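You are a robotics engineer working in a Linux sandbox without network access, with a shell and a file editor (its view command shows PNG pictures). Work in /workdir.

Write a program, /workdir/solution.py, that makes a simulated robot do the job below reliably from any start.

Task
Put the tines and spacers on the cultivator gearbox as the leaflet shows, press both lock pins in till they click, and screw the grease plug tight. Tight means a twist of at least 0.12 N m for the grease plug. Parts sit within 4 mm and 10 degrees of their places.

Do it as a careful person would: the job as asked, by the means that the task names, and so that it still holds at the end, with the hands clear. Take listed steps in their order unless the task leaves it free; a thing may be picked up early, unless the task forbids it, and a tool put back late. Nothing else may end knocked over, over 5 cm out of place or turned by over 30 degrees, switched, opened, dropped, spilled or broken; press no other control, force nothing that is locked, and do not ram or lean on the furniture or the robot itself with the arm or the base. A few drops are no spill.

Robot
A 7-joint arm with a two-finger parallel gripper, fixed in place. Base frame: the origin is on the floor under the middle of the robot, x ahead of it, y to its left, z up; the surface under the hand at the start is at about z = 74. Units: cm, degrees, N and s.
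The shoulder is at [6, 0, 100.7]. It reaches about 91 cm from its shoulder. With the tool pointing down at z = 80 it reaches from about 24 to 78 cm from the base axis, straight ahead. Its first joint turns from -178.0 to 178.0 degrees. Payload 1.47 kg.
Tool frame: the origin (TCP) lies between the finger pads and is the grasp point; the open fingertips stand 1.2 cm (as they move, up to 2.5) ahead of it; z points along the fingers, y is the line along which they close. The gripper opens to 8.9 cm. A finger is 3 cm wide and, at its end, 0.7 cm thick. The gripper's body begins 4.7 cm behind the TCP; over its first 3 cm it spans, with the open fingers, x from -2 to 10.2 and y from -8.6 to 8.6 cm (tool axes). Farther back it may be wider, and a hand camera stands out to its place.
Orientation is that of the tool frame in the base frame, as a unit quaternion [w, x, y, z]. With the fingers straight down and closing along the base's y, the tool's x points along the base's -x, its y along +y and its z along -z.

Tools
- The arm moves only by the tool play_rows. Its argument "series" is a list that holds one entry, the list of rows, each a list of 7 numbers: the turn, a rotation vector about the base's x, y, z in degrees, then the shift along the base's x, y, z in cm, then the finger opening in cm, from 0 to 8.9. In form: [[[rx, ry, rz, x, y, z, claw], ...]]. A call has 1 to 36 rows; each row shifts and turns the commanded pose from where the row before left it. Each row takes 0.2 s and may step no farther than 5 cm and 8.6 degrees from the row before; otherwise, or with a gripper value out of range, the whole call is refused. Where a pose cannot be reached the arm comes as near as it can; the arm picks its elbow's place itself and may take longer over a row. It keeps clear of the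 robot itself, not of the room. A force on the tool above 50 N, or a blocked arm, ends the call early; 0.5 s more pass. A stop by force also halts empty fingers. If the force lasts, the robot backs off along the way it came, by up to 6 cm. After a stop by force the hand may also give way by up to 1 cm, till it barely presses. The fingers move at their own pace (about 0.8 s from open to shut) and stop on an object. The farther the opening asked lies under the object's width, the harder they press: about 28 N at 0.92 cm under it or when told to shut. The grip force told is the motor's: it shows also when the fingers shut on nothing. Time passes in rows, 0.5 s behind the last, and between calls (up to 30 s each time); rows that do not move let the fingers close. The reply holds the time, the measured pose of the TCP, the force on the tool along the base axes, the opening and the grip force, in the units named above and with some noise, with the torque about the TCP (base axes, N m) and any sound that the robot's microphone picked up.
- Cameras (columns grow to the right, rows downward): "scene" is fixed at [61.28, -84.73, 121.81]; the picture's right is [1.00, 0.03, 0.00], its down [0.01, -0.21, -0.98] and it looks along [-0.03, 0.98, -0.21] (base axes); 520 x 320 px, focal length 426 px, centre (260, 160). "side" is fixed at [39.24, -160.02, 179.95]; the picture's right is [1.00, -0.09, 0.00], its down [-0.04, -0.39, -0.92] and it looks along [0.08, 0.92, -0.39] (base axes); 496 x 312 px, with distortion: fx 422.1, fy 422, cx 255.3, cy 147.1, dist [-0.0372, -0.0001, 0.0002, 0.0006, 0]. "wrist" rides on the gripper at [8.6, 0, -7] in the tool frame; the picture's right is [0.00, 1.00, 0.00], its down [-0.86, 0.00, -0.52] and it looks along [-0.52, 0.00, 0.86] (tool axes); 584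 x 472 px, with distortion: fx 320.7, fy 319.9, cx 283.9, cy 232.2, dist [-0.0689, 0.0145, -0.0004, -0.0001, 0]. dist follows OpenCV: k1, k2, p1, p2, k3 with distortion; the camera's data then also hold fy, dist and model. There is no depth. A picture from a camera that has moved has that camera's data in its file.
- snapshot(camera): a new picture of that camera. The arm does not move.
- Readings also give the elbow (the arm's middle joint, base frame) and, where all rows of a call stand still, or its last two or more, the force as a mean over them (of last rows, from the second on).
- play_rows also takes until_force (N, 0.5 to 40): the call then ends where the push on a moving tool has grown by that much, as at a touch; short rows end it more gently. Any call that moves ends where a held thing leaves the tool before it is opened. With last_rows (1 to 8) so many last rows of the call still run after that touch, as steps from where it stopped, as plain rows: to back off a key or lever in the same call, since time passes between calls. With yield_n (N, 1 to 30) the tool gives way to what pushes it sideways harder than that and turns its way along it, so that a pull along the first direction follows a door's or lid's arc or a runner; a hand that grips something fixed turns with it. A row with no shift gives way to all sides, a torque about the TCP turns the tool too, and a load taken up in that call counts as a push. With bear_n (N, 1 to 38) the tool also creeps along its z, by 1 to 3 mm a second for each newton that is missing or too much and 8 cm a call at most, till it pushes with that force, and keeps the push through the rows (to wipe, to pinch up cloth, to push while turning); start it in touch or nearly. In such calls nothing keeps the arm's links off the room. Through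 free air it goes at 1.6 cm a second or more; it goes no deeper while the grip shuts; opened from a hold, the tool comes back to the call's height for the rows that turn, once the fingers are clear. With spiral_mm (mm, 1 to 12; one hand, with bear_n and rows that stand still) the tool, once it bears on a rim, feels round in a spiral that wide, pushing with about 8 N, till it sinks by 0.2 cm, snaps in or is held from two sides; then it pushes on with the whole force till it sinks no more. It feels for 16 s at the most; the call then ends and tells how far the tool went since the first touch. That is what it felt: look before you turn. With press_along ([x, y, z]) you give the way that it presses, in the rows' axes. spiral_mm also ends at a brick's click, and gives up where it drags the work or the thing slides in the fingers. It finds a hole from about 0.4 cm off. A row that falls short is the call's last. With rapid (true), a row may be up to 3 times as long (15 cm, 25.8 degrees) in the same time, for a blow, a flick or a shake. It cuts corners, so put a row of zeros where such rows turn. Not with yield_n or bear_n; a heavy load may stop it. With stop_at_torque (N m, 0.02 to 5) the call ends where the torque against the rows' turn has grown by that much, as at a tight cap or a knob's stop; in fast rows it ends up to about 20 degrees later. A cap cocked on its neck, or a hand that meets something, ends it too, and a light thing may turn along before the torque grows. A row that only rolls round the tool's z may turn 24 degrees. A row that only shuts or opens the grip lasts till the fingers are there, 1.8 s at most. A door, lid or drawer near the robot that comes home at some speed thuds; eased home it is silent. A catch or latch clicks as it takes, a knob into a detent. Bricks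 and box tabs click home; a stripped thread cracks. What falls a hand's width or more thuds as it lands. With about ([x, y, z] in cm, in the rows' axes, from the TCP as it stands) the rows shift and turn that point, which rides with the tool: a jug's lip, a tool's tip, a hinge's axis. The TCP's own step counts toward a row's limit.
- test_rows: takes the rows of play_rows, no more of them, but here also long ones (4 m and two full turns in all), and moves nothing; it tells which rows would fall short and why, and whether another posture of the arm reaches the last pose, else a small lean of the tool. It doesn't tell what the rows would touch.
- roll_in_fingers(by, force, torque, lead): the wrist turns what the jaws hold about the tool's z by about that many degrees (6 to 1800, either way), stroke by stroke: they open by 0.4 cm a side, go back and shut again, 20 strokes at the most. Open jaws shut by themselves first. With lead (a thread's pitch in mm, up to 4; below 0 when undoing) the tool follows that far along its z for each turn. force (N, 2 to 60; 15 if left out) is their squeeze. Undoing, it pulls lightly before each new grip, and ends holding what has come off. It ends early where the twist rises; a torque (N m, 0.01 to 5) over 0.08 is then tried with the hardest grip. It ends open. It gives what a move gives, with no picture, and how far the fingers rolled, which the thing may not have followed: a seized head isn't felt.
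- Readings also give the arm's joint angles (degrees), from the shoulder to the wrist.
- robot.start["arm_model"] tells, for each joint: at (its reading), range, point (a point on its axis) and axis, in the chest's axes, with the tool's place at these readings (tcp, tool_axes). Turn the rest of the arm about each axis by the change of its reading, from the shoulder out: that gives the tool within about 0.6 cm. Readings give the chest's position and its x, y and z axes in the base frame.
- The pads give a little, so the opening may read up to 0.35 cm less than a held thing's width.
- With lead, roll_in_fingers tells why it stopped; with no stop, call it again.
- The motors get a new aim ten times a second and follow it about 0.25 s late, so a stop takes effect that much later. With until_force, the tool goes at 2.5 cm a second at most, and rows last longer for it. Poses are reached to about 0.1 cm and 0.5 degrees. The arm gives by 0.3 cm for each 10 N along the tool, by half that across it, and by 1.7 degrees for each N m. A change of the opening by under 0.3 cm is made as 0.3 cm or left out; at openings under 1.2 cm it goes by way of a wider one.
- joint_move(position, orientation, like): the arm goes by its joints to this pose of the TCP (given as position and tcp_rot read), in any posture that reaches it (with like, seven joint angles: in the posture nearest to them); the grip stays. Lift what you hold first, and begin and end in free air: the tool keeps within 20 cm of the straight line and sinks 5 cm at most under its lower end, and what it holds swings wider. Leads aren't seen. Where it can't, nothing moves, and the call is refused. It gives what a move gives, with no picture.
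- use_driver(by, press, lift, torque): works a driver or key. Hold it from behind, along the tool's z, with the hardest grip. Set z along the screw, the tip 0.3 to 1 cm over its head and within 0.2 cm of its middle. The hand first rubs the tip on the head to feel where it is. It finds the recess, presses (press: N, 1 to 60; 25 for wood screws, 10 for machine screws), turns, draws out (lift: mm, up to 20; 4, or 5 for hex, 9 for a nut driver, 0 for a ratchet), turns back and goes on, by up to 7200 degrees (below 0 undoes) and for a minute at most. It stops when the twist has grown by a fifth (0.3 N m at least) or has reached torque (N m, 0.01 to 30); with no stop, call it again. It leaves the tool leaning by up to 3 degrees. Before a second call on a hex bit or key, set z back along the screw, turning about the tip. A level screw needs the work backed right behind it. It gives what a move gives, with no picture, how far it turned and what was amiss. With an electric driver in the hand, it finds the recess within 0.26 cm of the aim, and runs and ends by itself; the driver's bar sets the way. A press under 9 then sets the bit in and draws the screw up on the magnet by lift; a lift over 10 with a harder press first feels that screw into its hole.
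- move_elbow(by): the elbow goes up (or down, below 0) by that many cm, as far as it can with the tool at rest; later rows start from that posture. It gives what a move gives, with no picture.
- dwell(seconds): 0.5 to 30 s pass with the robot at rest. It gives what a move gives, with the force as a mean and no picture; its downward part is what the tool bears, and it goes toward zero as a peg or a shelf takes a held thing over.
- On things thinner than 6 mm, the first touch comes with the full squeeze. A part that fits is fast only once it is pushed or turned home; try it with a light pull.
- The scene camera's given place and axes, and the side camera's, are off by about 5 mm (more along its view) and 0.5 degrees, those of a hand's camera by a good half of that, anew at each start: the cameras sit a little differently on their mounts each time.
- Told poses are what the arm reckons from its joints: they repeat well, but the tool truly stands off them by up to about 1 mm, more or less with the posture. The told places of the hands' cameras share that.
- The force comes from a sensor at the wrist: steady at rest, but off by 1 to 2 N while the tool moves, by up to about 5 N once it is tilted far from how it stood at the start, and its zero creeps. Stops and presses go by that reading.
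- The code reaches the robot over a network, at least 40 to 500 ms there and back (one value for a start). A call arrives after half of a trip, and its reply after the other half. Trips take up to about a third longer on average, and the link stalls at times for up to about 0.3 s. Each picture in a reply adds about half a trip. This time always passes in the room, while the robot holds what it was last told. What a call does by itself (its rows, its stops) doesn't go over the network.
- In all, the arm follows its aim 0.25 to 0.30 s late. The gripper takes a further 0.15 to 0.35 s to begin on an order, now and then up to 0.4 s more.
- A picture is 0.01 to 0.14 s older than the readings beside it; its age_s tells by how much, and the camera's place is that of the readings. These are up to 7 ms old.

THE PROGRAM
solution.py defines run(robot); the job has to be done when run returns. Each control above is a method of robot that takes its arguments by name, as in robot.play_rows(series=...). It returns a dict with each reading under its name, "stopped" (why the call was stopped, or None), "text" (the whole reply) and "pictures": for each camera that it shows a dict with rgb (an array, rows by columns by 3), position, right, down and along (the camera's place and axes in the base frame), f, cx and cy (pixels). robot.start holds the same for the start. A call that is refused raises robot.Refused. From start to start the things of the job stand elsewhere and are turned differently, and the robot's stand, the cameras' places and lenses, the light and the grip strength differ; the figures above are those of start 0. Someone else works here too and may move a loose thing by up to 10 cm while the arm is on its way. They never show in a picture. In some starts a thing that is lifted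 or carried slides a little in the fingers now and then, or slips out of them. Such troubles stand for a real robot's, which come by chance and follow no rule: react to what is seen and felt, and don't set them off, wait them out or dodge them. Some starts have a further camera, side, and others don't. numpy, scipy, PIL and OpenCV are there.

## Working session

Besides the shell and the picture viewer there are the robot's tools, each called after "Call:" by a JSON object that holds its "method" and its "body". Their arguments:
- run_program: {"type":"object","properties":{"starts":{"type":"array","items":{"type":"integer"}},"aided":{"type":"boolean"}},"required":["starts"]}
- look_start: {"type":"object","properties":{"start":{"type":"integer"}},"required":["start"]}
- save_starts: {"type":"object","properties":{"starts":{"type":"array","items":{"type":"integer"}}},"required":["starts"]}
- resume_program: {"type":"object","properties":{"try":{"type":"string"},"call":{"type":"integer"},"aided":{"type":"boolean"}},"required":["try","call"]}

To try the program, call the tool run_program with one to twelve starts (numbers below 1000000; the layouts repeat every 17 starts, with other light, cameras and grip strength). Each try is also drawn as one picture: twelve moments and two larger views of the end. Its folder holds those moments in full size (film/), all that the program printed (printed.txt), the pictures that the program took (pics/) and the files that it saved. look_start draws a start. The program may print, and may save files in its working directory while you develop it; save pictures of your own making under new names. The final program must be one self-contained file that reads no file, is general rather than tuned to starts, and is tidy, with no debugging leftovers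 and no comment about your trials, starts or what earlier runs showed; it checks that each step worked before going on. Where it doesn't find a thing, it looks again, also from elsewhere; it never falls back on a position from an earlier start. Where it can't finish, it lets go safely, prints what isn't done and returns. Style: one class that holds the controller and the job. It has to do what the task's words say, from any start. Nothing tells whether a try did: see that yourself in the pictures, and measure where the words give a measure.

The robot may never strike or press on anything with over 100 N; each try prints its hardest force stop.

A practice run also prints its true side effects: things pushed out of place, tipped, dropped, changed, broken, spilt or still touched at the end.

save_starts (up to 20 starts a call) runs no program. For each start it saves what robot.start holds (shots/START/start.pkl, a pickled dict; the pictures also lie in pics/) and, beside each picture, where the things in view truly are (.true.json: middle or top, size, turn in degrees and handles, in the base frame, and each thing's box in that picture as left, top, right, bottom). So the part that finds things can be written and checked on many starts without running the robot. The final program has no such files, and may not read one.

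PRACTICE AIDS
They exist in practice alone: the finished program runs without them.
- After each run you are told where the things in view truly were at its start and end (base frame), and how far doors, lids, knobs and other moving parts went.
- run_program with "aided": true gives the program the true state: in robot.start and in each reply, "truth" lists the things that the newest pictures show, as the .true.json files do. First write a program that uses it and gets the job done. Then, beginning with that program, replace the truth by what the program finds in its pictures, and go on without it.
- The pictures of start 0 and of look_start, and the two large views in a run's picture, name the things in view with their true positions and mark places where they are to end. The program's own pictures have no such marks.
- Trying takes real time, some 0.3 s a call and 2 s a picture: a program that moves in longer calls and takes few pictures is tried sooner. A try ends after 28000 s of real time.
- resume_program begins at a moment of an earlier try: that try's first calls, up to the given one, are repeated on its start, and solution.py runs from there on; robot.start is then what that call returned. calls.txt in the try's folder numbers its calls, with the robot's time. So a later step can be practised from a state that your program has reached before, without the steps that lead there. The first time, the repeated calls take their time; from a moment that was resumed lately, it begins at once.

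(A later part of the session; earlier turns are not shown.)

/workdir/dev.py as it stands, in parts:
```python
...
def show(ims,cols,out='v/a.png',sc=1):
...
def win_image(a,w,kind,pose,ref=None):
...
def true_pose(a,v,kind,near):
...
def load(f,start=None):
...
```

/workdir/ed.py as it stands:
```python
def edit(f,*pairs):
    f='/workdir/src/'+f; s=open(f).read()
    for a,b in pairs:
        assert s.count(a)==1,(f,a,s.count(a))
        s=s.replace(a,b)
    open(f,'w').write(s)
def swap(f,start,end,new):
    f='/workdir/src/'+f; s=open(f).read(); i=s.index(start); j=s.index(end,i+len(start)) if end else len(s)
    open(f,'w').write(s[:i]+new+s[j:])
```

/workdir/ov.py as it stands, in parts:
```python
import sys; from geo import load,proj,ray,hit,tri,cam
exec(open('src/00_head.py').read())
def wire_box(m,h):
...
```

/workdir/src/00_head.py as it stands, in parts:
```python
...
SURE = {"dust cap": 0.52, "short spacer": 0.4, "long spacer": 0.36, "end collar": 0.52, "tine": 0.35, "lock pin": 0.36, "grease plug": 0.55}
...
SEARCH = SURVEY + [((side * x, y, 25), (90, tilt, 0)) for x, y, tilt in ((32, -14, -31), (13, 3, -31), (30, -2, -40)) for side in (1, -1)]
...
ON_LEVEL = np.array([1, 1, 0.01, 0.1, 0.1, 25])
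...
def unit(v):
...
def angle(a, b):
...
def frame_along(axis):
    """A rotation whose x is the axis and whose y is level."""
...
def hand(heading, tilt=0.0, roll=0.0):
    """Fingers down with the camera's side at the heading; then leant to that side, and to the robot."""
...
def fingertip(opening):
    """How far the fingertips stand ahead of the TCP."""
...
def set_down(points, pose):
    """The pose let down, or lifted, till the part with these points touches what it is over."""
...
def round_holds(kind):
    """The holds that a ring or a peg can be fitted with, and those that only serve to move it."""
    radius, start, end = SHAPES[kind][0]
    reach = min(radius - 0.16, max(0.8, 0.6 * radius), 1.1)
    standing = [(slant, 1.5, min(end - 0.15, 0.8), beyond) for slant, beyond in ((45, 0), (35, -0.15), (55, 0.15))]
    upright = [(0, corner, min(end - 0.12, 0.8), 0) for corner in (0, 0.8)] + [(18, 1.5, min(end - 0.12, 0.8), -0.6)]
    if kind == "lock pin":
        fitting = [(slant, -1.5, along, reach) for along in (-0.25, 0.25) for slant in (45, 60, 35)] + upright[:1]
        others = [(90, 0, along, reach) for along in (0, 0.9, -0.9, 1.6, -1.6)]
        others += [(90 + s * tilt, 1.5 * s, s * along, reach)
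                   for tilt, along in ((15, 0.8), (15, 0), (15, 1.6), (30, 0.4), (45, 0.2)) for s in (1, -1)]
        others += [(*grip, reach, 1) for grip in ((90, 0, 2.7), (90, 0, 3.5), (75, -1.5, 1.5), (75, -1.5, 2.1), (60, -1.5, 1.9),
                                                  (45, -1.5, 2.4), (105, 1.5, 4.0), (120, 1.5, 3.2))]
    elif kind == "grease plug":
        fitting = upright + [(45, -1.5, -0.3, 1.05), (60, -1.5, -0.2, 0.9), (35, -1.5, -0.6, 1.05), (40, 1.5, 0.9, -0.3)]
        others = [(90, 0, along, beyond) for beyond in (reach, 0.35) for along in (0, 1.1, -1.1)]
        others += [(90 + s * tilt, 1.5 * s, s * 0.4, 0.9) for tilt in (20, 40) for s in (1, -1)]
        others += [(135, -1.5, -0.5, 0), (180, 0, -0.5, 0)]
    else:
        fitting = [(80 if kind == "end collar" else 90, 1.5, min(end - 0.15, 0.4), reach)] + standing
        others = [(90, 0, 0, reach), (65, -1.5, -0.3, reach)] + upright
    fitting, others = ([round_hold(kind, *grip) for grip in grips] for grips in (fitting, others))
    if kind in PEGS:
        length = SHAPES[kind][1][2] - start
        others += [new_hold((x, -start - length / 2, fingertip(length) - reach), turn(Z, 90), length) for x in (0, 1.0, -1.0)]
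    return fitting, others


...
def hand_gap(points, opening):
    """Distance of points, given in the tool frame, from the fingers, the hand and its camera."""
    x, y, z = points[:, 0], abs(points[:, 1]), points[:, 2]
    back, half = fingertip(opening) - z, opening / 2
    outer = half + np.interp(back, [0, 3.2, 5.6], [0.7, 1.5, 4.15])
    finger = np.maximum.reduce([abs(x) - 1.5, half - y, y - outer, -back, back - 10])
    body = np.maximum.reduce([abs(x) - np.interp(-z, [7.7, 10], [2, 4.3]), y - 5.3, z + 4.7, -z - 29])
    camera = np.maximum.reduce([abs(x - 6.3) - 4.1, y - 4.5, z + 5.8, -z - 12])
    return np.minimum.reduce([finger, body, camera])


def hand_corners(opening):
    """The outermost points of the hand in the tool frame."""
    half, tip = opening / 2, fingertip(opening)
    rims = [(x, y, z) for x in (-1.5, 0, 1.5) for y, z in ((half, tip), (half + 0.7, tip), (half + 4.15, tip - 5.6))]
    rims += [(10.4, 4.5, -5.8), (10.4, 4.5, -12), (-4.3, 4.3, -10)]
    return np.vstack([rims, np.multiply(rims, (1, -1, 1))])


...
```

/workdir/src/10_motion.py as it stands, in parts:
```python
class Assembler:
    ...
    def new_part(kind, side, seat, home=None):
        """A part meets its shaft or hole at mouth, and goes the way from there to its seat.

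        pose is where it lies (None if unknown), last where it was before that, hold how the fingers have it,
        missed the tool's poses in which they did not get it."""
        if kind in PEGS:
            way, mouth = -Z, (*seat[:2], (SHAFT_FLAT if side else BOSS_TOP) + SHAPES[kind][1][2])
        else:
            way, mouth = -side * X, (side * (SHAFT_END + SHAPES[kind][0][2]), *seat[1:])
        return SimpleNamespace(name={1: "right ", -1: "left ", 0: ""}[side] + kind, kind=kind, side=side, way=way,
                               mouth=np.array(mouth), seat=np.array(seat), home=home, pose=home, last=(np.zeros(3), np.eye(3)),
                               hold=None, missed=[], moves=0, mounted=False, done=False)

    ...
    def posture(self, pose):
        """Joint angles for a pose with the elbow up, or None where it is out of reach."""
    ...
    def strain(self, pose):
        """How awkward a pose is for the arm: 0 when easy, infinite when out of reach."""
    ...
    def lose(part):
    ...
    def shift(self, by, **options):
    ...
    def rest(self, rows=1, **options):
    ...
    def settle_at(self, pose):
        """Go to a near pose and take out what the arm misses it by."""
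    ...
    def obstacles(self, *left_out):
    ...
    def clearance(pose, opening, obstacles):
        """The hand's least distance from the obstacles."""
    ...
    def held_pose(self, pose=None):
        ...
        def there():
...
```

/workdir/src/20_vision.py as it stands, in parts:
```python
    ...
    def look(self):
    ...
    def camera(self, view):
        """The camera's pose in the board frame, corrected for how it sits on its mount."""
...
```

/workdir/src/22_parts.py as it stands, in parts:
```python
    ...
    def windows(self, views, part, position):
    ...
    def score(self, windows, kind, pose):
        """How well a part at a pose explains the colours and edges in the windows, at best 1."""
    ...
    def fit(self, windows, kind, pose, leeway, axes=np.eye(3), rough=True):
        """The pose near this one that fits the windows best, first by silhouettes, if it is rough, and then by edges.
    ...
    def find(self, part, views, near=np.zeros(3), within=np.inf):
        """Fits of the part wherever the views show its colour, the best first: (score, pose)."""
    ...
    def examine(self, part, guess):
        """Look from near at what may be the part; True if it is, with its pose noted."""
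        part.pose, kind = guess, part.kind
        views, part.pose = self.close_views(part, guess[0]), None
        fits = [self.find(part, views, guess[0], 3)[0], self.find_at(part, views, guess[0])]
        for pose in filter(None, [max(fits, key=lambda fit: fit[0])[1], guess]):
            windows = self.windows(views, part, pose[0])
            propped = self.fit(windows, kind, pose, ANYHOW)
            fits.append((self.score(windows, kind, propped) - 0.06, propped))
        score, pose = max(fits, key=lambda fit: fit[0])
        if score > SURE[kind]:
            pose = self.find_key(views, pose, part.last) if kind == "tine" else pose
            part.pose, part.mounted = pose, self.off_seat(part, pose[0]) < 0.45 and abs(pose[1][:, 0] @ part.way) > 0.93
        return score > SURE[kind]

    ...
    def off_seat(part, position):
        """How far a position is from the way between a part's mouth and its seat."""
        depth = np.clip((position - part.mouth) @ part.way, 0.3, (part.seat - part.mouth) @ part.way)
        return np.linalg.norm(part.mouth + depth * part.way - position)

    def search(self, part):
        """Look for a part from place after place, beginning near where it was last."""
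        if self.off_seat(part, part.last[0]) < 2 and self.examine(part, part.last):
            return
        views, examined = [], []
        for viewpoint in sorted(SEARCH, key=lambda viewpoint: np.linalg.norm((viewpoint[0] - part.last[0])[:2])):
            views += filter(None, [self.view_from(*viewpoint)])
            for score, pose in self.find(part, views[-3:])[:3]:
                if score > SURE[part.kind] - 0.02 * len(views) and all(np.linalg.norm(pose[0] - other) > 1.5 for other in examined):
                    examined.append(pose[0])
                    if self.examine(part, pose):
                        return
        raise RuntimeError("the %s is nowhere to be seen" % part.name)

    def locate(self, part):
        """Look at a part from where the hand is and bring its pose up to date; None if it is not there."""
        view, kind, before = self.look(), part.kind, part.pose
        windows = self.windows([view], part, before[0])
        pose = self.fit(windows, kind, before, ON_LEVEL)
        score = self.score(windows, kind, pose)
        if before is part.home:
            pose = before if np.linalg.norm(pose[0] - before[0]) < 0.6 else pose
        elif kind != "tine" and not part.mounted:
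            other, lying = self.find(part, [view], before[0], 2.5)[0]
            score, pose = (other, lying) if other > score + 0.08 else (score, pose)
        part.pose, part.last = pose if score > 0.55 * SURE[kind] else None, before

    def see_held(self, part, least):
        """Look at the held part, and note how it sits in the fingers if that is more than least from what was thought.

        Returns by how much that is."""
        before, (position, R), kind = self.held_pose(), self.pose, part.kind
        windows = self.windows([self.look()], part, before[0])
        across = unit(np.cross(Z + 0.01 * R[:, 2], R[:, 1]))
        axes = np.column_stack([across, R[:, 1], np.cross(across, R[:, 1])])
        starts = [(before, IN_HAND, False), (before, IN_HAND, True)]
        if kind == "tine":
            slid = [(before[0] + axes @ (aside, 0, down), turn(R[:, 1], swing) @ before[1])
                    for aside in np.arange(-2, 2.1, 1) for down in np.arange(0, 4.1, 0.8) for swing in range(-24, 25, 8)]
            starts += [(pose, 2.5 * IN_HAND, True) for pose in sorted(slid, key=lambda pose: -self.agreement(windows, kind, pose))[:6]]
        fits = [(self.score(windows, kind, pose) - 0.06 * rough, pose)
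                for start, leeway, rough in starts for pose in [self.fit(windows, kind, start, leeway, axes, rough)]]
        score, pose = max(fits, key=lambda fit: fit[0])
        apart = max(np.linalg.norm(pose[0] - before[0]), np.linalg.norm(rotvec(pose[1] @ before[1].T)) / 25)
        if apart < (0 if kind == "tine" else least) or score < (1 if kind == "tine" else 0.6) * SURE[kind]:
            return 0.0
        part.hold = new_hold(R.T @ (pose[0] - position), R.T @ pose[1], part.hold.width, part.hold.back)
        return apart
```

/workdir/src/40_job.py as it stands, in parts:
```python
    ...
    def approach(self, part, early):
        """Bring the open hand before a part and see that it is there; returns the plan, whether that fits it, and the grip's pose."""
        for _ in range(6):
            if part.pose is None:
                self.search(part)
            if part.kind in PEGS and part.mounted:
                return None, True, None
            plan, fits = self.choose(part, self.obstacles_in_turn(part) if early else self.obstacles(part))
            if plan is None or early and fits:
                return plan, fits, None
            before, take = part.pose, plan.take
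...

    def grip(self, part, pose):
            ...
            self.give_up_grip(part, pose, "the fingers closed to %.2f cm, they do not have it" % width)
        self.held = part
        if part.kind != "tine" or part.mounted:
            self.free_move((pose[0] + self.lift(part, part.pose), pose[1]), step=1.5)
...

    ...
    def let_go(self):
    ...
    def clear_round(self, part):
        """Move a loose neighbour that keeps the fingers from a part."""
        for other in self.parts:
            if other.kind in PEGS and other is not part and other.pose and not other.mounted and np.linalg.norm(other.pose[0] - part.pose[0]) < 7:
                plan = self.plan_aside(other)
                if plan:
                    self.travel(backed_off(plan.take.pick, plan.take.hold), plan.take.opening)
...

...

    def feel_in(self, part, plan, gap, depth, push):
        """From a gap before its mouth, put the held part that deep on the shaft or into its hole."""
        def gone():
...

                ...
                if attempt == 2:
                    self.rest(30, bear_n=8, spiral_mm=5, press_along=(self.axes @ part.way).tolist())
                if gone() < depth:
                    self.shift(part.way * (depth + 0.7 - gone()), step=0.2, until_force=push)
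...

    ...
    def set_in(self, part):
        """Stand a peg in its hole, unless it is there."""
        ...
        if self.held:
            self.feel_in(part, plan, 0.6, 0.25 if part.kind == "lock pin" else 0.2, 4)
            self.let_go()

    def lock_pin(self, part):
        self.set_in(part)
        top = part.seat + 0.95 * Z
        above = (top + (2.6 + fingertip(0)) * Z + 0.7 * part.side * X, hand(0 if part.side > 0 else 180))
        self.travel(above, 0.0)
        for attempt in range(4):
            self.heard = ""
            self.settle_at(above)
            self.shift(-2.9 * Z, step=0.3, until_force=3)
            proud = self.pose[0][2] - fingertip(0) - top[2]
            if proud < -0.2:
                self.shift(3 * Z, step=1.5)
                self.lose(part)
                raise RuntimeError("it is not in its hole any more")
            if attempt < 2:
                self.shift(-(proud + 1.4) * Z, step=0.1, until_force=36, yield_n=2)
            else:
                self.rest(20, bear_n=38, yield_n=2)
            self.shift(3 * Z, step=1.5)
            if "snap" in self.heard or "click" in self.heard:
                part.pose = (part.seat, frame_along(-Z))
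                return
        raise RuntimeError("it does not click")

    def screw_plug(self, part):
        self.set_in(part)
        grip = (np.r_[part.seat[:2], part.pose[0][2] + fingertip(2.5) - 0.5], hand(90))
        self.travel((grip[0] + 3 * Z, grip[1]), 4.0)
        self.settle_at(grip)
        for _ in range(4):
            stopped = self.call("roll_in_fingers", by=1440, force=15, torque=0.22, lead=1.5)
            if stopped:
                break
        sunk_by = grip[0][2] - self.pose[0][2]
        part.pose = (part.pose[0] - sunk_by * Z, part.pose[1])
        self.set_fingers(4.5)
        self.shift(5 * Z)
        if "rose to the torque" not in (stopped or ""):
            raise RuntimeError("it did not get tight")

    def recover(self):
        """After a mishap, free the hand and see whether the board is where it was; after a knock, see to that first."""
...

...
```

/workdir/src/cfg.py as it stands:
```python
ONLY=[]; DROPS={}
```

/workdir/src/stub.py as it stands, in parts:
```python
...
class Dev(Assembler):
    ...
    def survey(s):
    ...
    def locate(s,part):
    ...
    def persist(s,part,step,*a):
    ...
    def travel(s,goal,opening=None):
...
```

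View /workdir/v/a.png

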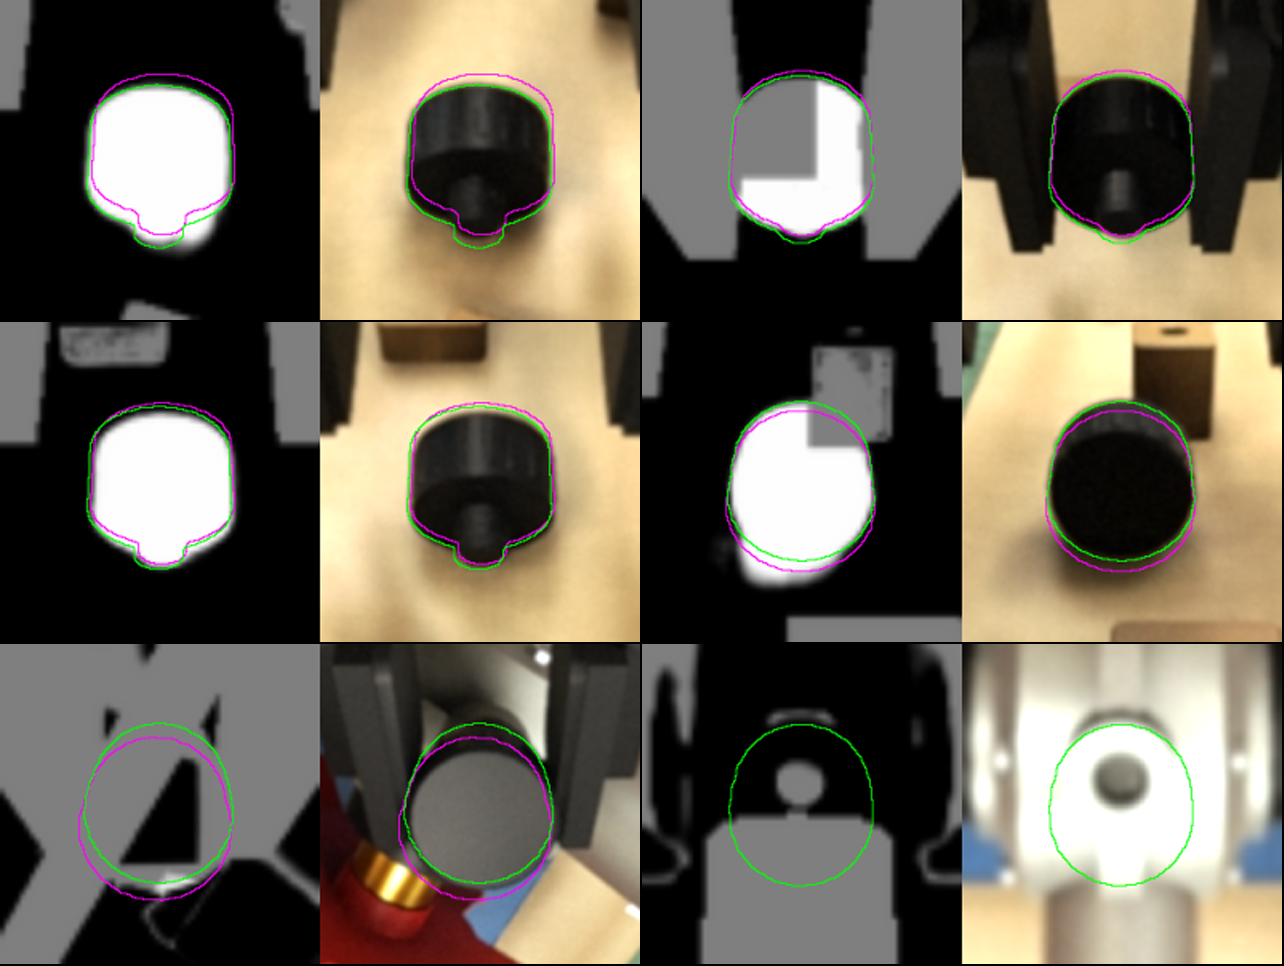

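```bash
cd /workdir; export OMP_NUM_THREADS=1; cat > e1.py <<'EOF'
from ed import *
edit('00_head.py',
("np.interp(-z, [7.7, 10], [2, 4.3])","np.interp(-z, [7.4, 7.7, 10], [2, 4, 4.3])"),
("(10.4, 4.5, -12), (-4.3, 4.3, -10)]","(10.4, 4.5, -12), (-4, 4.3, -7.7), (-4.3, 4.3, -10)]"))
edit('22_parts.py',
('''        part.pose, part.last = pose if score > 0.55 * SURE[kind] else None, before
''','''        sight = before[0] - self.camera(view)[0]
        ahead, doubt = unit(sight * (1, 1, 0)), 0.15 * max(0, np.hypot(*sight[:2]) / max(-sight[2], 1) - 1)
        if pose is not before:
            pose = (pose[0] - np.clip((pose[0] - before[0]) @ ahead, -doubt, doubt) * ahead, pose[1])
        part.pose, part.last = pose if score > 0.55 * SURE[kind] else None, before
'''),
('''        """Look at a part from where the hand is and bring its pose up to date; None if it is not there."""
''','''        """Look at a part from where the hand is and bring its pose up to date; None if it is not there.

        The more the view grazes the board, the less it is trusted for the distance."""
'''))
EOF
python e1.py
cat > src/exp.py <<'EOF'
class Exp(Dev):
    verbose=False
    def peek(s,tag):
        s.tag='dbg'; s.look(); print('       ',s.n,tag,'truth',[(t[1]-0.4*-Z,t[3]['tilt']) for t in s.truth if t[0]=='grease plug'],file=LOG,flush=True)
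    def call(s,control,**k):
        r=super().call(control,**k)
        if s.verbose and s.held and ('until_force' in k or 'bear_n' in k):
            q=s.held_pose(); print('      ',[x for x in k if x!='series'],q[0],q[1][:,0],'F',s.force,'T',s.axes.T@s.reply['wrist_torque'],(r or '')[:50],file=LOG)
            s.peek('push')
        return r
    def set_fingers(s,w):
        r=super().set_fingers(w)
        if s.verbose: s.peek('fingers %.1f'%w)
        return r
def run(robot):
    global LOG
    LOG=open('log.txt','w')
    a=Exp(robot); a.survey(); p=a.parts[14]
    for q in a.parts[13:]: a.persist(q,a.fetch,True)
    a.fixed=np.vstack([a.fixed]+[o.seat+a.points[o.kind] for o in a.parts[:12]])
    a.verbose=True
    a.set_in(p); a.peek('backed off')
    a.travel((np.array([0,0,24.]),hand(90)),4.0); a.peek('above')
    a.locate(p)
EOF
./mk.sh src/stub.py src/cfg.py src/exp.py; grep -A8 '"grease plug"' shots/12/pics/*scene*.true.json | head -30; ls shots/12/pics
```

```text
{"time_s": 0.0, "things": [{"name": "dust cap", "centre": [32.6, 44.6, 77.3], "size": [4.6, 4.6, 1.2], "yaw": -135.0, "tilt": 90, "foot_top_z": [74.9, 79.7], "box": [117, 183, 125, 191]}, {"name": "short spacer", "centre": [28.3, 48.8, 76.3], "size": [2.7, 2.7, 1.6], "yaw": -135.0, "tilt": 90, "foot_top_z": [74.9, 77.8]}, {"name": "star tine", "centre": [37.1, 61.8, 82.7], "size": [15.2, 17.0, 2.5], "yaw": 45.0, "tilt": 90, "foot_top_z": [74.8, 90.7], "box": [126, 158, 150, 183]}, {"name": "star tine", "centre": [30.7, 68.2, 82.7], "size": [15.2, 17.0, 2.5], "yaw": 45.0, "tilt": 90, "foot_top_z": [74.8, 90.7], "box": [120, 156, 144, 180]}, {"name": "dust cap", "centre": [58.7, 18.4, 77.3], "size": [4.6, 4.6, 1.2], "yaw": -135.0, "tilt": 90, "foot_top_z": [74.9, 79.7], "box": [146, 198, 155, 207]},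 {"name": "short spacer", "centre": [63.0, 14.2, 76.3], "size": [2.7, 2.7, 1.6], "yaw": -135.0, "tilt": 90, "foot_top_z": [74.9, 77.8]}, {"name": "star tine", "centre": [76.0, 22.9, 82.7], "size": [15.2, 17.0, 2.5], "yaw": 45.0, "tilt": 90, "foot_top_z": [74.8, 90.7], "box": [172, 176, 195, 205]}, {"name": "long spacer", "centre": [67.7, 9.4, 76.3], "size": [2.7, 2.7, 3.0], "yaw": -135.0, "tilt": 90, "foot_top_z": [74.9, 77.8], "box": [159, 207, 167, 213]}, {"name": "star tine", "centre": [82.3, 16.6, 82.7], "size": [15.2, 17.0, 2.5], "yaw": 45.0, "tilt": 90, "foot_top_z": [74.8, 90.7], "box": [181, 179, 207, 210]}, {"name": "end collar", "centre": [72.4, 4.8, 76.7], "size": [3.4, 3.4, 1.0], "yaw": -135.0, "tilt": 90, "foot_top_z": [74.9, 78.5], "box": [166, 209, 173, 216]}, {"name": "lock pin", "centre": [43.5, 38.8, 75.6], "size": [1.3, 1.3, 4.1], "yaw": 97.0, "tilt": 90, "foot_top_z": [74.9, 76.4]}, {"name": "lock pin", "centre": [56.1, 24.7, 75.6], "size": [1.3, 1.3, 4.1], "yaw": 5.0, "tilt": 90, "foot_top_z": [74.9, 76.4]}, {"name": "grease plug", "centre": [49.3, 30.0, 76.2], "size": [2.5, 2.5, 2.2], "yaw": 63.0, "tilt": 90, "foot_top_z": [74.5, 78.0]}]}
000_scene.json
000_scene.png
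000_scene.true.json
000_side.json
000_side.png
000_side.true.json
000_wrist.json
000_wrist.png
000_wrist.true.json
```

Call:
{"method": "run_program", "body": {"starts": [12,29], "aided": true}}

```text
start 12: the program ran to its end; ended at 241 s after 131 calls; force stops 0; side effects: none; picture: runs/029_start12/film.png
truly, at the start (base frame, cm): dust cap middle [32.6, 44.6, 77.3], turned -135.0 degrees; short spacer middle [28.3, 48.8, 76.3], turned -135.0 degrees; star tine middle [37.1, 61.8, 82.7], turned 45.0 degrees; star tine middle [30.7, 68.2, 82.7], turned 45.0 degrees; dust cap middle [58.7, 18.4, 77.3], turned -135.0 degrees; short spacer middle [63.0, 14.2, 76.3], turned -135.0 degrees; star tine middle [76.0, 22.9, 82.7], turned 45.0 degrees; long spacer middle [67.7, 9.4, 76.3], turned -135.0 degrees; star tine middle [82.3, 16.6, 82.7], turned 45.0 degrees; end collar middle [72.4, 4.8, 76.7], turned -135.0 degrees; lock pin middle [43.5, 38.8, 75.6], turned 97.0 degrees; lock pin middle [56.1, 24.7, 75.6], turned 5.0 degrees; grease plug middle [49.3, 30.0, 76.2], turned 63.0 degrees
truly, at the end (base frame, cm): dust cap middle [32.6, 44.6, 77.3], turned -135.0 degrees; short spacer middle [28.3, 48.8, 76.3], turned -135.0 degrees; star tine middle [37.1, 61.8, 82.7], turned 45.0 degrees; long spacer middle [23.6, 53.6, 76.3], turned -135.0 degrees; star tine middle [30.7, 68.2, 82.7], turned 45.0 degrees; end collar middle [18.9, 58.2, 76.7], turned -135.0 degrees; dust cap middle [58.7, 18.4, 77.3], turned -135.0 degrees; short spacer middle [63.0, 14.2, 76.3], turned -135.0 degrees; star tine middle [76.0, 22.9, 82.7], turned 45.0 degrees; long spacer middle [67.7, 9.4, 76.3], turned -135.0 degrees; star tine middle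 [82.3, 16.6, 82.7], turned 45.0 degrees; end collar middle [72.4, 4.8, 76.7], turned -135.0 degrees; lock pin middle [34.2, 39.9, 75.6], turned -166.0 degrees; lock pin middle [56.1, 24.7, 75.6], turned 5.0 degrees; grease plug middle [54.8, 40.7, 92.1], turned 108.0 degrees; cultivator gearbox middle [55.9, 41.7, 83.6], turned -45.0 degrees
left lock pin: the fingers closed to 1.27 cm, they do not have it

start 29: the program crashed; ended at 228 s after 107 calls; force stops 0; side effects: none; picture: runs/029_start29/film.png
truly, at the start (base frame, cm): dust cap middle [32.6, 44.6, 77.3], turned -135.0 degrees; short spacer middle [28.3, 48.8, 76.3], turned -135.0 degrees; star tine middle [37.1, 61.8, 82.7], turned 45.0 degrees; long spacer middle [23.6, 53.6, 76.3], turned -135.0 degrees; star tine middle [30.7, 68.2, 82.7], turned 45.0 degrees; end collar middle [18.9, 58.2, 76.7], turned -135.0 degrees; dust cap middle [58.7, 18.4, 77.3], turned -135.0 degrees; short spacer middle [63.0, 14.2, 76.3], turned -135.0 degrees; star tine middle [76.0, 22.9, 82.7], turned 45.0 degrees; long spacer middle [67.7, 9.4, 76.3], turned -135.0 degrees; star tine middle [82.3, 16.6, 82.7], turned 45.0 degrees; end collar middle [72.4, 4.8, 76.7], turned -135.0 degrees; lock pin middle [43.5, 38.8, 75.6], turned 97.0 degrees; lock pin middle [56.1, 24.7, 75.6], turned 5.0 degrees; grease plug middle [49.3, 30.0, 76.2], turned 63.0 degrees
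truly, at the end (base frame, cm): dust cap middle [32.6, 44.6, 77.3], turned -135.0 degrees; star tine middle [37.1, 61.8, 82.7], turned 45.0 degrees; star tine middle [30.7, 68.2, 82.7], turned 45.0 degrees; dust cap middle [58.7, 18.4, 77.3], turned -135.0 degrees; short spacer middle [63.0, 14.2, 76.3], turned -135.0 degrees; star tine middle [76.0, 22.9, 82.7], turned 45.0 degrees; long spacer middle [67.7, 9.4, 76.3], turned -135.0 degrees; star tine middle [82.3, 16.6, 82.7], turned 45.0 degrees; end collar middle [72.4, 4.8, 76.7], turned -135.0 degrees; lock pin middle [41.1, 34.6, 75.6], turned 45.0 degrees; lock pin middle [56.1, 24.7, 75.6], turned 5.0 degrees; grease plug middle [48.4, 27.5, 76.2], turned 15.0 degrees; tine kit board middle [53.4, 39.2, 78.3], turned -45.0 degrees; cultivator gearbox middle [55.9, 41.7, 83.6], turned -45.0 degrees
left lock pin: the fingers closed to 1.28 cm, they do not have it
Traceback (most recent call last):
  File "solution.py", line 1581, in run
    a.set_in(p); a.peek('backed off')
    ~~~~~~~~^^^
  File "solution.py", line 1385, in set_in
    plan = self.fetch(part)
  File "solution.py", line 1322, in fetch
    plan, fits, pose = self.approach(part, early)
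                       ~~~~~~~~~~~~~^^^^^^^^^^^^^
  File "solution.py", line 1242, in approach
    raise RuntimeError("it is not where it was just seen")
RuntimeError: it is not where it was just seen
```

```bash
cd /workdir; for s in 12 29; do grep -A40 "plan grease plug" runs/029_start$s/log.txt | cut -c1-200; done
```

```text
    plan grease plug False 0.8/1.8 w2.5 o4.1 sl90 sw0 [ -5.   -14.     1.26]
 166 grease plug #19 located [0. 0. 0.] err mm[-3  0  0] tilt 90/90 c [  3.96 -11.52   6.88] l0 h-161 w 4.08 j [  22  114  -13   45 -110]
 175 grease plug #20 held err mm[-3  0 -1] tilt 90/90 c [ -4.94 -14.02   4.25] l0 h-180 w 2.44 j [ 23 123 -11  40 -83]
 179 grease plug let go c [ -4.98 -14.05   1.24] l0 h-180 w 2.44 j [ 21 123 -14  36 -81]
 183 grease plug #21 located [ 0.1 -0.  -0. ] err mm[7 0 0] tilt 90/90 c [ -4.98 -14.05   6.93] l0 h-180 w 3.43 j [ 24 122 -10  42 -84]
    plan grease plug False 0.8/1.8 w2.5 o4.1 sl90 sw0 [  5.   -14.     1.26]
 198 grease plug #22 located [-0.1 -0.1  0. ] err mm[-4  0  0] tilt 90/90 c [ -5.01 -14.03   6.96] l0 h-0 w 4.03 j [  9 122  -4  41  92]
    plan grease plug True 0.9/3.7 w2.5 o4.1 sl60 sw0 [ 0.    0.   17.55]
    plan grease plug True 0.9/3.7 w2.5 o4.1 sl60 sw0 [ 0.    0.   17.55]
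 202 grease plug #23 located [-0. -0.  0.] err mm[-4  0  0] tilt 90/90 c [ -2.9  -14.09   6.76] l30 h0 w 4.03 j [ 16 116  29  53  56]
        24 fingers 1.5 truth [(array([ -5.17, -14.07,   1.59]), 90)]
 216 grease plug #25 held err mm[ 0  0 -2] tilt 180/0 c [-0.04 -0.   18.6 ] l60 h30 w 2.44 j [  1 106 -76  58 120]
       ['until_force'] [ 0.03  0.01 17.37] [-0. -0. -1.] F [0.14 0.28 0.5 ] T [-0.   -0.03 -0.04] stopped in row 8: the force on the tool changed by
        26 push truth [(array([ 0.14,  0.  , 17.59]), 0)]
 226 grease plug let go c [ 0.03  0.01 17.37] l60 h30 w 2.44 j [  1 106 -76  58 122]
        27 fingers 3.4 truth [(array([ 0.14,  0.  , 17.49]), 0)]
        28 backed off truth [(array([ 0.14,  0.  , 17.49]), 0)]
        29 fingers 4.0 truth [(array([ 0.14,  0.  , 17.49]), 0)]
        30 above truth [(array([ 0.14,  0.  , 17.49]), 0)]
 241 grease plug #31 located [ 0.  -0.1  0. ] err mm[-1 -1 -2] tilt 180/0 c [ 0.02 -0.02 24.08] l0 h90 w 3.95 j [ 23  65 -14  81   2]
    plan grease plug False 0.8/2.4 w2.5 o4.1 sl90 sw0 [  5.   -14.     1.26]
 154 grease plug #19 located [-0.1 -0.1  0. ] err mm[-1  0  0] tilt 90/90 c [  4.08 -11.28   7.02] l0 h18 w 4.08 j [  9 113  -5  45  64]
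 164 grease plug #20 held err mm[0 0 0] tilt 90/90 c [  4.96 -14.01   4.29] l0 h-30 w 2.44 j [  1 120   0  40 108]
 168 grease plug let go c [  5.   -14.03   1.26] l0 h-30 w 2.44 j [  1 121   0  36 108]
 172 grease plug #21 located [-0. -0.  0.] err mm[-1  1  1] tilt 90/90 c [  5.02 -14.05   6.91] l0 h-30 w 3.44 j [  1 120   0  42 108]
    plan grease plug True 1.3/4.2 w2.5 o4.1 sl60 sw0 [ 0.    0.   17.55]
    plan grease plug True 1.3/4.2 w2.5 o4.1 sl60 sw0 [ 0.    0.   17.55]
        22 fingers 4.1 truth [(array([  4.7 , -13.89,   1.58]), 90)]
 179 grease plug #23 located [ 0.4 -0.2  0.1] err mm[ 3 -2 -1] tilt 133/90 c [  6.81 -15.12   6.76] l30 h-30 w 4.04 j [ 11 124  41  42  64]
    plan grease plug True 1.0/1.2 w2.5 o4.1 sl0 sw0 [ 0.    0.   17.55]
 189 grease plug #24 located [-0.2  0.3 -0.1] err mm[1 2 0] tilt 90/90 c [  8.67 -16.19   5.98] l47 h165 w 4.04 j [  33  119   40   52 -139]
    plan grease plug True 1.2/4.0 w2.5 o4.1 sl60 sw0 [ 0.    0.   17.55]
 198 grease plug #25 located [ 0.2 -0.3  0.1] err mm[ 3 -2 -1] tilt 133/90 c [  7.03 -14.9    6.74] l30 h-31 w 4.04 j [ 10 123  41  43  64]
    plan grease plug True 1.1/1.3 w2.5 o4.1 sl0 sw0 [ 0.    0.   17.55]
 208 grease plug #26 located [-0.2  0.3 -0.1] err mm[1 2 0] tilt 90/90 c [  8.7  -16.21   5.93] l47 h164 w 4.04 j [  32  119   42   52 -140]
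    plan grease plug True 1.2/4.0 w2.5 o4.1 sl60 sw0 [ 0.    0.   17.55]
 218 grease plug #27 located [ 0.2 -0.3  0.1] err mm[ 3 -2 -1] tilt 133/90 c [  7.   -14.9    6.74] l30 h-30 w 4.04 j [ 10 123  41  43  64]
    plan grease plug True 1.1/1.3 w2.5 o4.1 sl0 sw0 [ 0.    0.   17.55]
 228 grease plug #28 located [-0.1  0.3 -0.1] err mm[1 2 0] tilt 90/90 c [  8.68 -16.16   5.99] l47 h161 w 4.04 j [  31  121   44   50 -139]
```

```bash
cd /workdir; export OMP_NUM_THREADS=1; grep -h "lock pin let go" runs/02[25]_start*/log.txt | awk '{print}' | grep -E "1[345]\.[0-9]+ ?\]" | cut -c1-80 | awk '{printf "%s | ", $0} NR%2==0{print ""}' | cut -c1-170; cat > t42.py <<'EOF'
from dev import *
a,v=load(sorted(glob.glob('runs/025_start13/*held_left_lock_pin.pkl'))[-1]); a.held=None; p=a.parts[13]; print(a.joint_range.T)
for h in range(0,360,15):
    R=hand(h); pose=(p.seat+(0.95+fingertip(0))*Z+0.7*R[:,0],R); up=(pose[0]+2.6*Z,R); j=a.posture(up)
    print(h,None if j is None else j.round(),round(a.strain(up),2),round(a.clearance(pose,0,a.obstacles(p)),2))
ims=[]
for f in ['029_start12/007','029_start29/007']:
    f=glob.glob('runs/'+f+'*.pkl')[0]; a,v=load(f); p=a.parts[13]; q=p.pose
    w=a.windows([v],p,q[0]); t=true_pose(a,v,p.kind,q); fit=a.fit(w,p.kind,q,ON_LEVEL); fit2=a.fit(w,p.kind,q,ON_LEVEL,rough=False)
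    print(f,q[0],q[1][:,0],'true',t[0],'score',a.score(w,p.kind,q),a.score(w,p.kind,t),'fit',fit[0],a.score(w,p.kind,fit),fit2[0],a.score(w,p.kind,fit2))
    ims.append(win_image(a,w[0],p.kind,fit,t))
show(ims,2,sc=1.6)
EOF
python t42.py
```

```text
 508 right lock pin let go c [15.55  0.03 14.5 ] l45 h-20 w 1.27 j [-22  97  59  |  560 left lock pin let go c [-15.56   0.02  14.26] l45 h-150 w 1.27 j [ -5  78 - | 
 564 right lock pin let go c [15.6  -0.   14.27] l35 h10 w 1.27 j [-28  69  42   |  436 right lock pin let go c [15.5  -0.02 14.04] l45 h-30 w 1.27 j [32 73 24 67  | 
 498 left lock pin let go c [-15.53   0.06  13.96] l45 h-150 w 1.27 j [ -7  92 - |  501 right lock pin let go c [15.58  0.04 14.06] l45 h10 w 1.28 j [-25  86  49   | 
 546 left lock pin let go c [-15.56  -0.    14.31] l45 h-150 w 1.28 j [ -1  78 - |  460 right lock pin let go c [15.61 -0.01 14.01] l60 h-30 w 1.27 j [  1 120  63  | 
 510 left lock pin let go c [-15.56   0.03  14.09] l45 h180 w 1.27 j [ 23  79 -4 |  556 right lock pin let go c [15.49  0.03 13.95] l45 h10 w 1.29 j [ 5 95 33 87 4 | 
 610 left lock pin let go c [-15.52   0.03  14.1 ] l45 h30 w 1.29 j [ 27  98 -55 |  664 right lock pin let go c [15.57  0.03 13.4 ] l42 h-30 w 1.27 j [10 73 38 69  | 
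 712 left lock pin let go c [-15.56  -0.    14.35] l45 h-150 w 1.27 j [ 20  90 - |  607 right lock pin let go c [15.56 -0.01 13.97] l45 h-20 w 1.29 j [ 6 92 49 63  | 
 663 left lock pin let go c [-15.54   0.01  14.03] l35 h-140 w 1.29 j [-19  64 - |  576 right lock pin let go c [15.55  0.03 14.12] l45 h-20 w 1.27 j [-17  68  56  | 
 624 left lock pin let go c [-15.49  -0.02  14.51] l46 h-150 w 1.27 j [  6  84 - |  842 right lock pin let go c [15.59  0.08 13.96] l45 h-30 w 1.27 j [-10  66  52  | 
 894 left lock pin let go c [-15.53  -0.04  14.55] l45 h-180 w 1.27 j [ -7  68 - |  577 right lock pin let go c [15.58  0.02 13.94] l45 h-20 w 1.29 j [-28  97  62  | 
 628 left lock pin let go c [-15.53   0.02  14.39] l45 h-150 w 1.29 j [-32  78 - | 
[[-175. -116. -175.   -3. -175.  -95. -175.]
 [ 175.  118.  175.  181.  175.  178.  175.]]
0 [ 70.  57.  -0.  36.   0.  87. 115.] inf 0.72
15 [ 70.  59.  -0.  33.   0.  88. 100.] inf 0.48
30 [70. 61. -0. 29.  0. 90. 85.] inf 0.44
45 None inf 0.44
60 None inf 0.58
75 None inf 0.66
90 None inf 0.72
105 None inf 0.91
120 None inf 0.91
135 None inf 0.91
150 None inf 0.91
165 None inf 0.91
180 None inf 0.91
195 [ 71.  61.  -0.  28.   0.  90. -79.] inf 0.91
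210 [ 71.  59.  -0.  32.   0.  89. -94.] inf 0.91
225 [  71.   58.   -0.   35.    0.   88. -109.] inf 0.91
240 [  71.   56.   -0.   37.    0.   87. -124.] inf 0.52
255 [  71.   55.   -0.   39.    0.   86. -139.] 0.97 0.72
270 [  70.   55.   -0.   40.    0.   85. -155.] 1.14 0.84
285 [  70.   54.   -0.   40.    0.   85. -170.] 1.87 0.84
300 None inf 0.65
315 [ 70.  55.  -0.  40.   0.  85. 160.] 1.4 0.49
330 [ 70.  55.  -0.  39.   0.  86. 145.] 0.95 0.37
345 [ 70.  56.  -0.  38.   0.  86. 130.] inf 0.43
runs/029_start12/007_locate_left_lock_pin.pkl [-6.02 -8.53  0.63] [-0.63 -0.78  0.  ] true [-5.83 -8.46  0.59] score 0.4777733999261736 0.26993589774636373 fit [-5.79 -8.14  0.63] 0.4670287398518875 [-6.02 -8.48  0.63] 0.5291843366756356
runs/029_start29/007_locate_left_lock_pin.pkl [-6.07 -8.52  0.63] [-0.64 -0.77  0.  ] true [-6.08 -8.51  0.58] score 0.40578728175967516 0.4115201528581905 fit [-5.89 -8.14  0.63] 0.4743420262268226 [-6.1  -8.43  0.63] 0.5461357405074088
```

View /workdir/v/a.png

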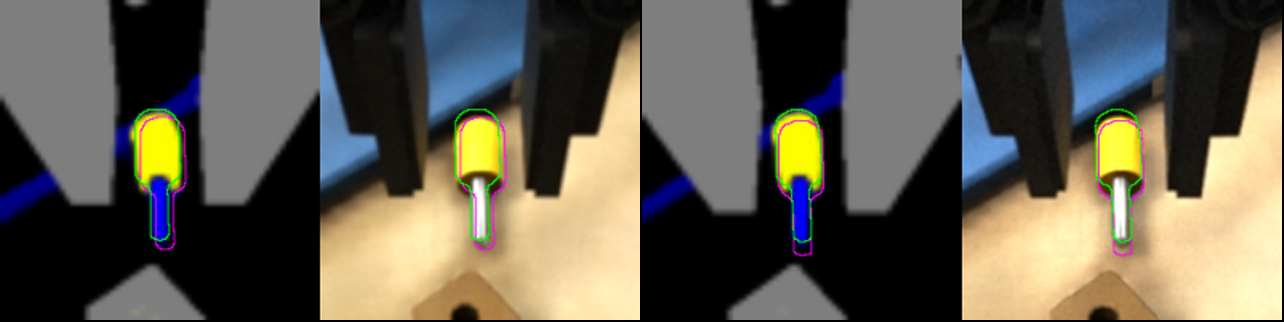

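```bash
cd /workdir; export OMP_NUM_THREADS=1; cat > e1.py <<'EOF'
from ed import *
edit('00_head.py',
("((90, 0, 2.7), (90, 0, 3.5), (75, -1.5, 1.5),","((90, 0, 2.9), (90, 0, 3.5), (75, -1.5, 1.6),"))
swap('22_parts.py','    def locate(self, part):','    def see_held','''    def locate(self, part):
        """Look at a part from where the hand is and bring its pose up to date; None if it does not lie so.

        The more the view grazes the board, the less it is trusted for the distance."""
        view, kind, before = self.look(), part.kind, part.pose
        windows = self.windows([view], part, before[0])
        fits = [self.fit(windows, kind, before, ON_LEVEL, rough=rough) for rough in (False, True)]
        score, pose = max(((self.score(windows, kind, pose), pose) for pose in fits), key=lambda fit: fit[0])
        sight = before[0] - self.camera(view)[0]
        ahead, doubt = unit(sight * (1, 1, 0)), 0.15 * max(0, np.hypot(*sight[:2]) / max(-sight[2], 1) - 1)
        pose = (pose[0] - np.clip((pose[0] - before[0]) @ ahead, -doubt, doubt) * ahead, pose[1])
        if before is part.home:
            pose = before if np.linalg.norm(pose[0] - before[0]) < 0.6 else pose
        elif kind != "tine" and not part.mounted:
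            otherwise = self.find(part, [view], before[0], 2.5)[0][0]
            score *= otherwise < score + (0.3 if part.examined else 0.08)
        part.pose, part.last = pose if score > 0.55 * SURE[kind] else None, before

''')
edit('22_parts.py',
('''        if self.off_seat(part, part.last[0]) < 2 and self.examine(part, part.last):
            return
''','''        at_rest = part.last and part.last[0][2] < set_down(self.points[part.kind], part.last)[0][2] + 0.5
        if part.last and (at_rest or self.off_seat(part, part.last[0]) < 2) and self.examine(part, part.last):
            return
'''),
('''        for viewpoint in sorted(SEARCH, key=lambda viewpoint: np.linalg.norm((viewpoint[0] - part.last[0])[:2])):
''','''        near = part.last[0] if part.last else np.zeros(3)
        for viewpoint in sorted(SEARCH, key=lambda viewpoint: np.linalg.norm((viewpoint[0] - near)[:2])):
'''),
('''            part.pose, part.mounted = pose, self.off_seat(part, pose[0]) < 0.45 and abs(pose[1][:, 0] @ part.way) > 0.93
''','''            part.pose, part.examined = pose, True
            part.mounted = self.off_seat(part, pose[0]) < 0.45 and abs(pose[1][:, 0] @ part.way) > 0.93
'''))
edit('10_motion.py',
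('''last=(np.zeros(3), np.eye(3)),
                               hold=None, missed=[], moves=0, mounted=False, done=False)''','''last=home,
                               hold=None, missed=[], moves=0, examined=False, mounted=False, done=False)'''),
('''        missed the tool's poses in which they did not get it."""''','''        missed the tool's poses in which they did not get it, examined whether it was seen from near and from two sides."""'''))
edit('40_job.py',
('''            if part.pose is None:
                self.search(part)
''','''            for other in self.parts:
                if other.pose is None:
                    self.search(other)
'''),
('''        self.held = part
''','''        self.held, part.examined = part, False
'''),
('''            self.feel_in(part, plan, 0.6, 0.25 if part.kind == "lock pin" else 0.2, 4)
            self.let_go()
''','''            self.feel_in(part, plan, 0.6, 0.25 if part.kind == "lock pin" else 0.2, 4)
            if part.kind == "grease plug" and angle(-self.pose[1][:, 2], Z) > 30:
                self.feel_round(part)
            self.let_go()
'''),
('''                    self.rest(30, bear_n=8, spiral_mm=5, press_along=(self.axes @ part.way).tolist())
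''','''                    self.feel_round(part)
'''),
('''    def feel_in(self, part, plan, gap, depth, push):
''','''    def feel_round(self, part):
        self.rest(30, bear_n=8, spiral_mm=5, press_along=(self.axes @ part.way).tolist())

    def feel_in(self, part, plan, gap, depth, push):
'''))
swap('40_job.py','    def lock_pin(self, part):','    def recover(self)','''    def lock_pin(self, part):
        """Stand a pin in its hole and press it home with the shut fingertips; a stretched arm leans the hand for that."""
        self.set_in(part)
        turns = [hand(90 - 90 * part.side, 0, lean) for lean in (0, 8, 16)]
        poses = [(part.seat + (0.7 * part.side, 0, 0.95 + 2.6) - fingertip(0) * R[:, 2], R) for R in turns]
        above = min(poses, key=lambda pose: self.strain(pose) + angle(-pose[1][:, 2], Z) / 12)
        self.travel(above, 0.0)
        for attempt in range(4):
            self.heard = ""
            self.settle_at(above)
            self.shift(-2.9 * Z, step=0.3, until_force=3)
            proud = self.pose[0][2] - above[0][2] + 2.6
            if proud < -0.2:
                self.shift(3 * Z, step=1.5)
                self.lose(part)
                raise RuntimeError("it is not in its hole any more")
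            if attempt < 2:
                self.shift(-(proud + 1.4) * Z, step=0.1, until_force=36, yield_n=2)
            else:
                self.rest(20, bear_n=38, yield_n=2, press_along=(0, 0, -1))
            self.shift(3 * Z, step=1.5)
            if "snap" in self.heard or "click" in self.heard:
                part.pose = (part.seat, frame_along(-Z))
                return
        raise RuntimeError("it does not click")

    def screw_plug(self, part):
        """Stand the plug in its hole, see that it is there, and turn it in till the twist has risen."""
        self.set_in(part)
        height = np.clip(part.pose[0][2], part.seat[2] - 0.5, part.seat[2])
        grip = (np.array([0, 0, height + fingertip(2.5) - 0.5]), hand(90))
        self.travel((grip[0] + 4 * Z, grip[1]), 4.5)
        if not part.examined:
            self.locate(part)
            if part.pose is None or np.hypot(*part.pose[0][:2]) > 0.35:
                self.lose(part)
                raise RuntimeError("it does not stand in its hole")
        self.settle_at(grip)
        for _ in range(4):
            stopped = self.call("roll_in_fingers", by=1440, force=15, torque=0.22, lead=1.5)
            if stopped:
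                break
        part.pose = (np.array([0, 0, height + self.pose[0][2] - grip[0][2]]), frame_along(-Z))
        self.set_fingers(4.5)
        self.shift(5 * Z)
        if "rose to the torque" not in (stopped or ""):
            self.lose(part)
            raise RuntimeError("it did not get tight")

''')
EOF
python e1.py; grep -h -B1 -A1 "rose to" runs/025_start1[1456]/log.txt | cut -c1-250
```

```text
 735  roll_in_fingers c [ 0.07 -0.01 19.33] l1 h-50 w 3.76 j [ 16 115  -2  59 152]
 758  STOP the twist at the wrist rose to the torque asked for F[ 0.1 -0.2 -0.4] c [ 0.04 -0.   19.32] l1 h149 w 3.76 j [ 26 115  -3  59 -46]
--
 739  roll_in_fingers c [ 0.06  0.06 19.24] l0 h-80 w 3.77 j [-16  74   9  72 164]
 760  STOP the twist at the wrist rose to the torque asked for F[ 0.1 -0.4  1.2] c [ 0.06  0.06 19.3 ] l0 h89 w 3.77 j [13 74 -8 73  4]
--
 956  roll_in_fingers c [ 0.03 -0.02 19.57] l0 h90 w 3.96 j [-1 77  0 72 -9]
1029  STOP the twist at the wrist rose to the torque asked for F[ 0.3 -0.3  0.1] c [-0.06  0.12 19.19] l0 h-31 w 3.67 j [-20  78  12  71 106]
--
 745  roll_in_fingers c [-0.03 -0.04 19.48] l0 h-79 w 3.77 j [-13  88   6  68 174]
 766  STOP the twist at the wrist rose to the torque asked for F[-0.3 -0.1  0.2] c [-0.01  0.01 19.47] l0 h91 w 3.77 j [13 88 -6 68 12]
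```

```bash
cd /workdir; export OMP_NUM_THREADS=1; python - <<'EOF'
from ed import *
edit('22_parts.py',("0.3, (part.seat - part.mouth) @ part.way)","0.3, (part.seat - part.mouth) @ part.way + 0.5)"))
EOF
head -30 t11.py; echo ------; head -12 t15.py t16.py t18.py | cut -c1-200
```

```text
from dev import *
r='runs/015_start24'; a=blank(pickle.load(open('shots/7/start.pkl','rb'))); a.origin,a.axes,a.mount=pickle.load(open(r+'/cal.p','rb'))
for p,q in zip(a.parts[12:],pickle.load(open(r+'/pegs.p','rb'))): p.pose=q
p=a.parts[12]; print(p.pose[0],p.pose[1][:,0],'shoulder',a.axes.T@(a.joint_points[0]-a.origin),a.joint_range)
ob=a.obstacles(p)
for h in a.holds[p.kind]:
    for spin in range(0,360,10):
        R=p.pose[1]@turn(X,spin)@h.R.T; pose=(p.pose[0]-R@h.at,R); lean=angle(-R[:,2],Z); o=h.width+0.55
        if lean<66 and a.headroom(pose,o)>0.05:
            c=a.clearance(pose,o,ob)
            if c>-0.2:
                j=a.posture(pose); j2=a.posture(a.backed_off(pose,p.kind)); print('w%.1f'%h.width,'up',-R[:,2],'cam',R[:,0],'c %.1f'%c,None if j is None else j.round(),None if j2 is None else j2[3].round())
------
==> t15.py <==
from dev import *
from multiprocessing import Pool
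fs=[f for k in sys.argv[1:] for f in sorted(glob.glob('runs/01[89]*/*%s.pkl'%k)+glob.glob('runs/0[2-9]*/*%s.pkl'%k))]
def one(f):
    a,v=load(f); name=' '.join(f[:-4].split('/')[-1].split('_')[2:]); held='held' in f
    p=a.held if held else [q for q in a.parts if q.name==name][0]
    b=a.held_pose() if held else p.pose; tp=true_pose(a,v,p.kind,b)
    if tp is None: return f+' no truth',None
    w=a.windows([v],p,b[0]); q=a.fit(w,p.kind,b,IN_HAND,a.pose[1]) if held else a.fit(w,p.kind,b,ON_LEVEL)
    if not w: return f+' NO WINDOW',None
    o=(0,None) if held or p.kind=='tine' else a.find(p,[v],b[0],2.5)[0]
    return '%s %s>%s %2.0f (%.2f>%.2f) other %.2f %s'%(f[5:22],((b[0]-tp[0])*10).round().astype(int),((q[0]-tp[0])*10).round().astype(int),angle(q[1][:,0],tp[1][:,0]),a.score(w,p.kind,b),a.score(w,p.k

==> t16.py <==
from dev import *
r=sys.argv[1]
a,v=load(sorted(glob.glob(r+'/*.pkl'))[6])
vs=[view_of(a,f) for f in sorted(glob.glob(r+'/*survey.pkl'))]
for p in a.parts[12:]: p.pose=None
ims=[]
for p in a.parts[:11:-1]:
    fs=a.find(p,vs)
    for sc,q in fs[:4]:
        if q: print(p.name,'%.2f'%sc,q[0],q[1][:,0]); 
    if p.name=='left lock pin':
        for sc,q in fs[:3]:

==> t18.py <==
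from dev import *
from multiprocessing import Pool
fs=sorted(glob.glob('runs/01[89]*/*held*.pkl')+glob.glob('runs/02[0]*/*held*.pkl'))
def one(f):
    a,v=load(f); p=a.held; a.look=lambda:v; h0=p.hold; b=a.held_pose(); tp=true_pose(a,v,p.kind,b); R=a.pose[1]; out=[]
    if tp is None or angle(b[1][:,0],tp[1][:,0])>40: return None
    dn=R.T@unit(-Z+R[:,1]*R[2,1])
    for d,r,least in ((0,0,.4),(0,0,.1),(.6,0,.4),(1.0,0,.4),(0,18,.4)):
        p.hold=SimpleNamespace(at=h0.at-d*dn,R=turn(Y,r)@h0.R,width=h0.width); a.see_held(p,least); q=a.held_pose()
        e=q[0]-tp[0]; ax=tp[1][:,0]; e-=ax*(e@ax); out.append((np.linalg.norm(e)*10,angle(q[1][:,0],b[1][:,0])))
    return p.kind,np.array(out),f
with Pool(2) as P: r=[x for x in P.map(one,fs) if x]
```

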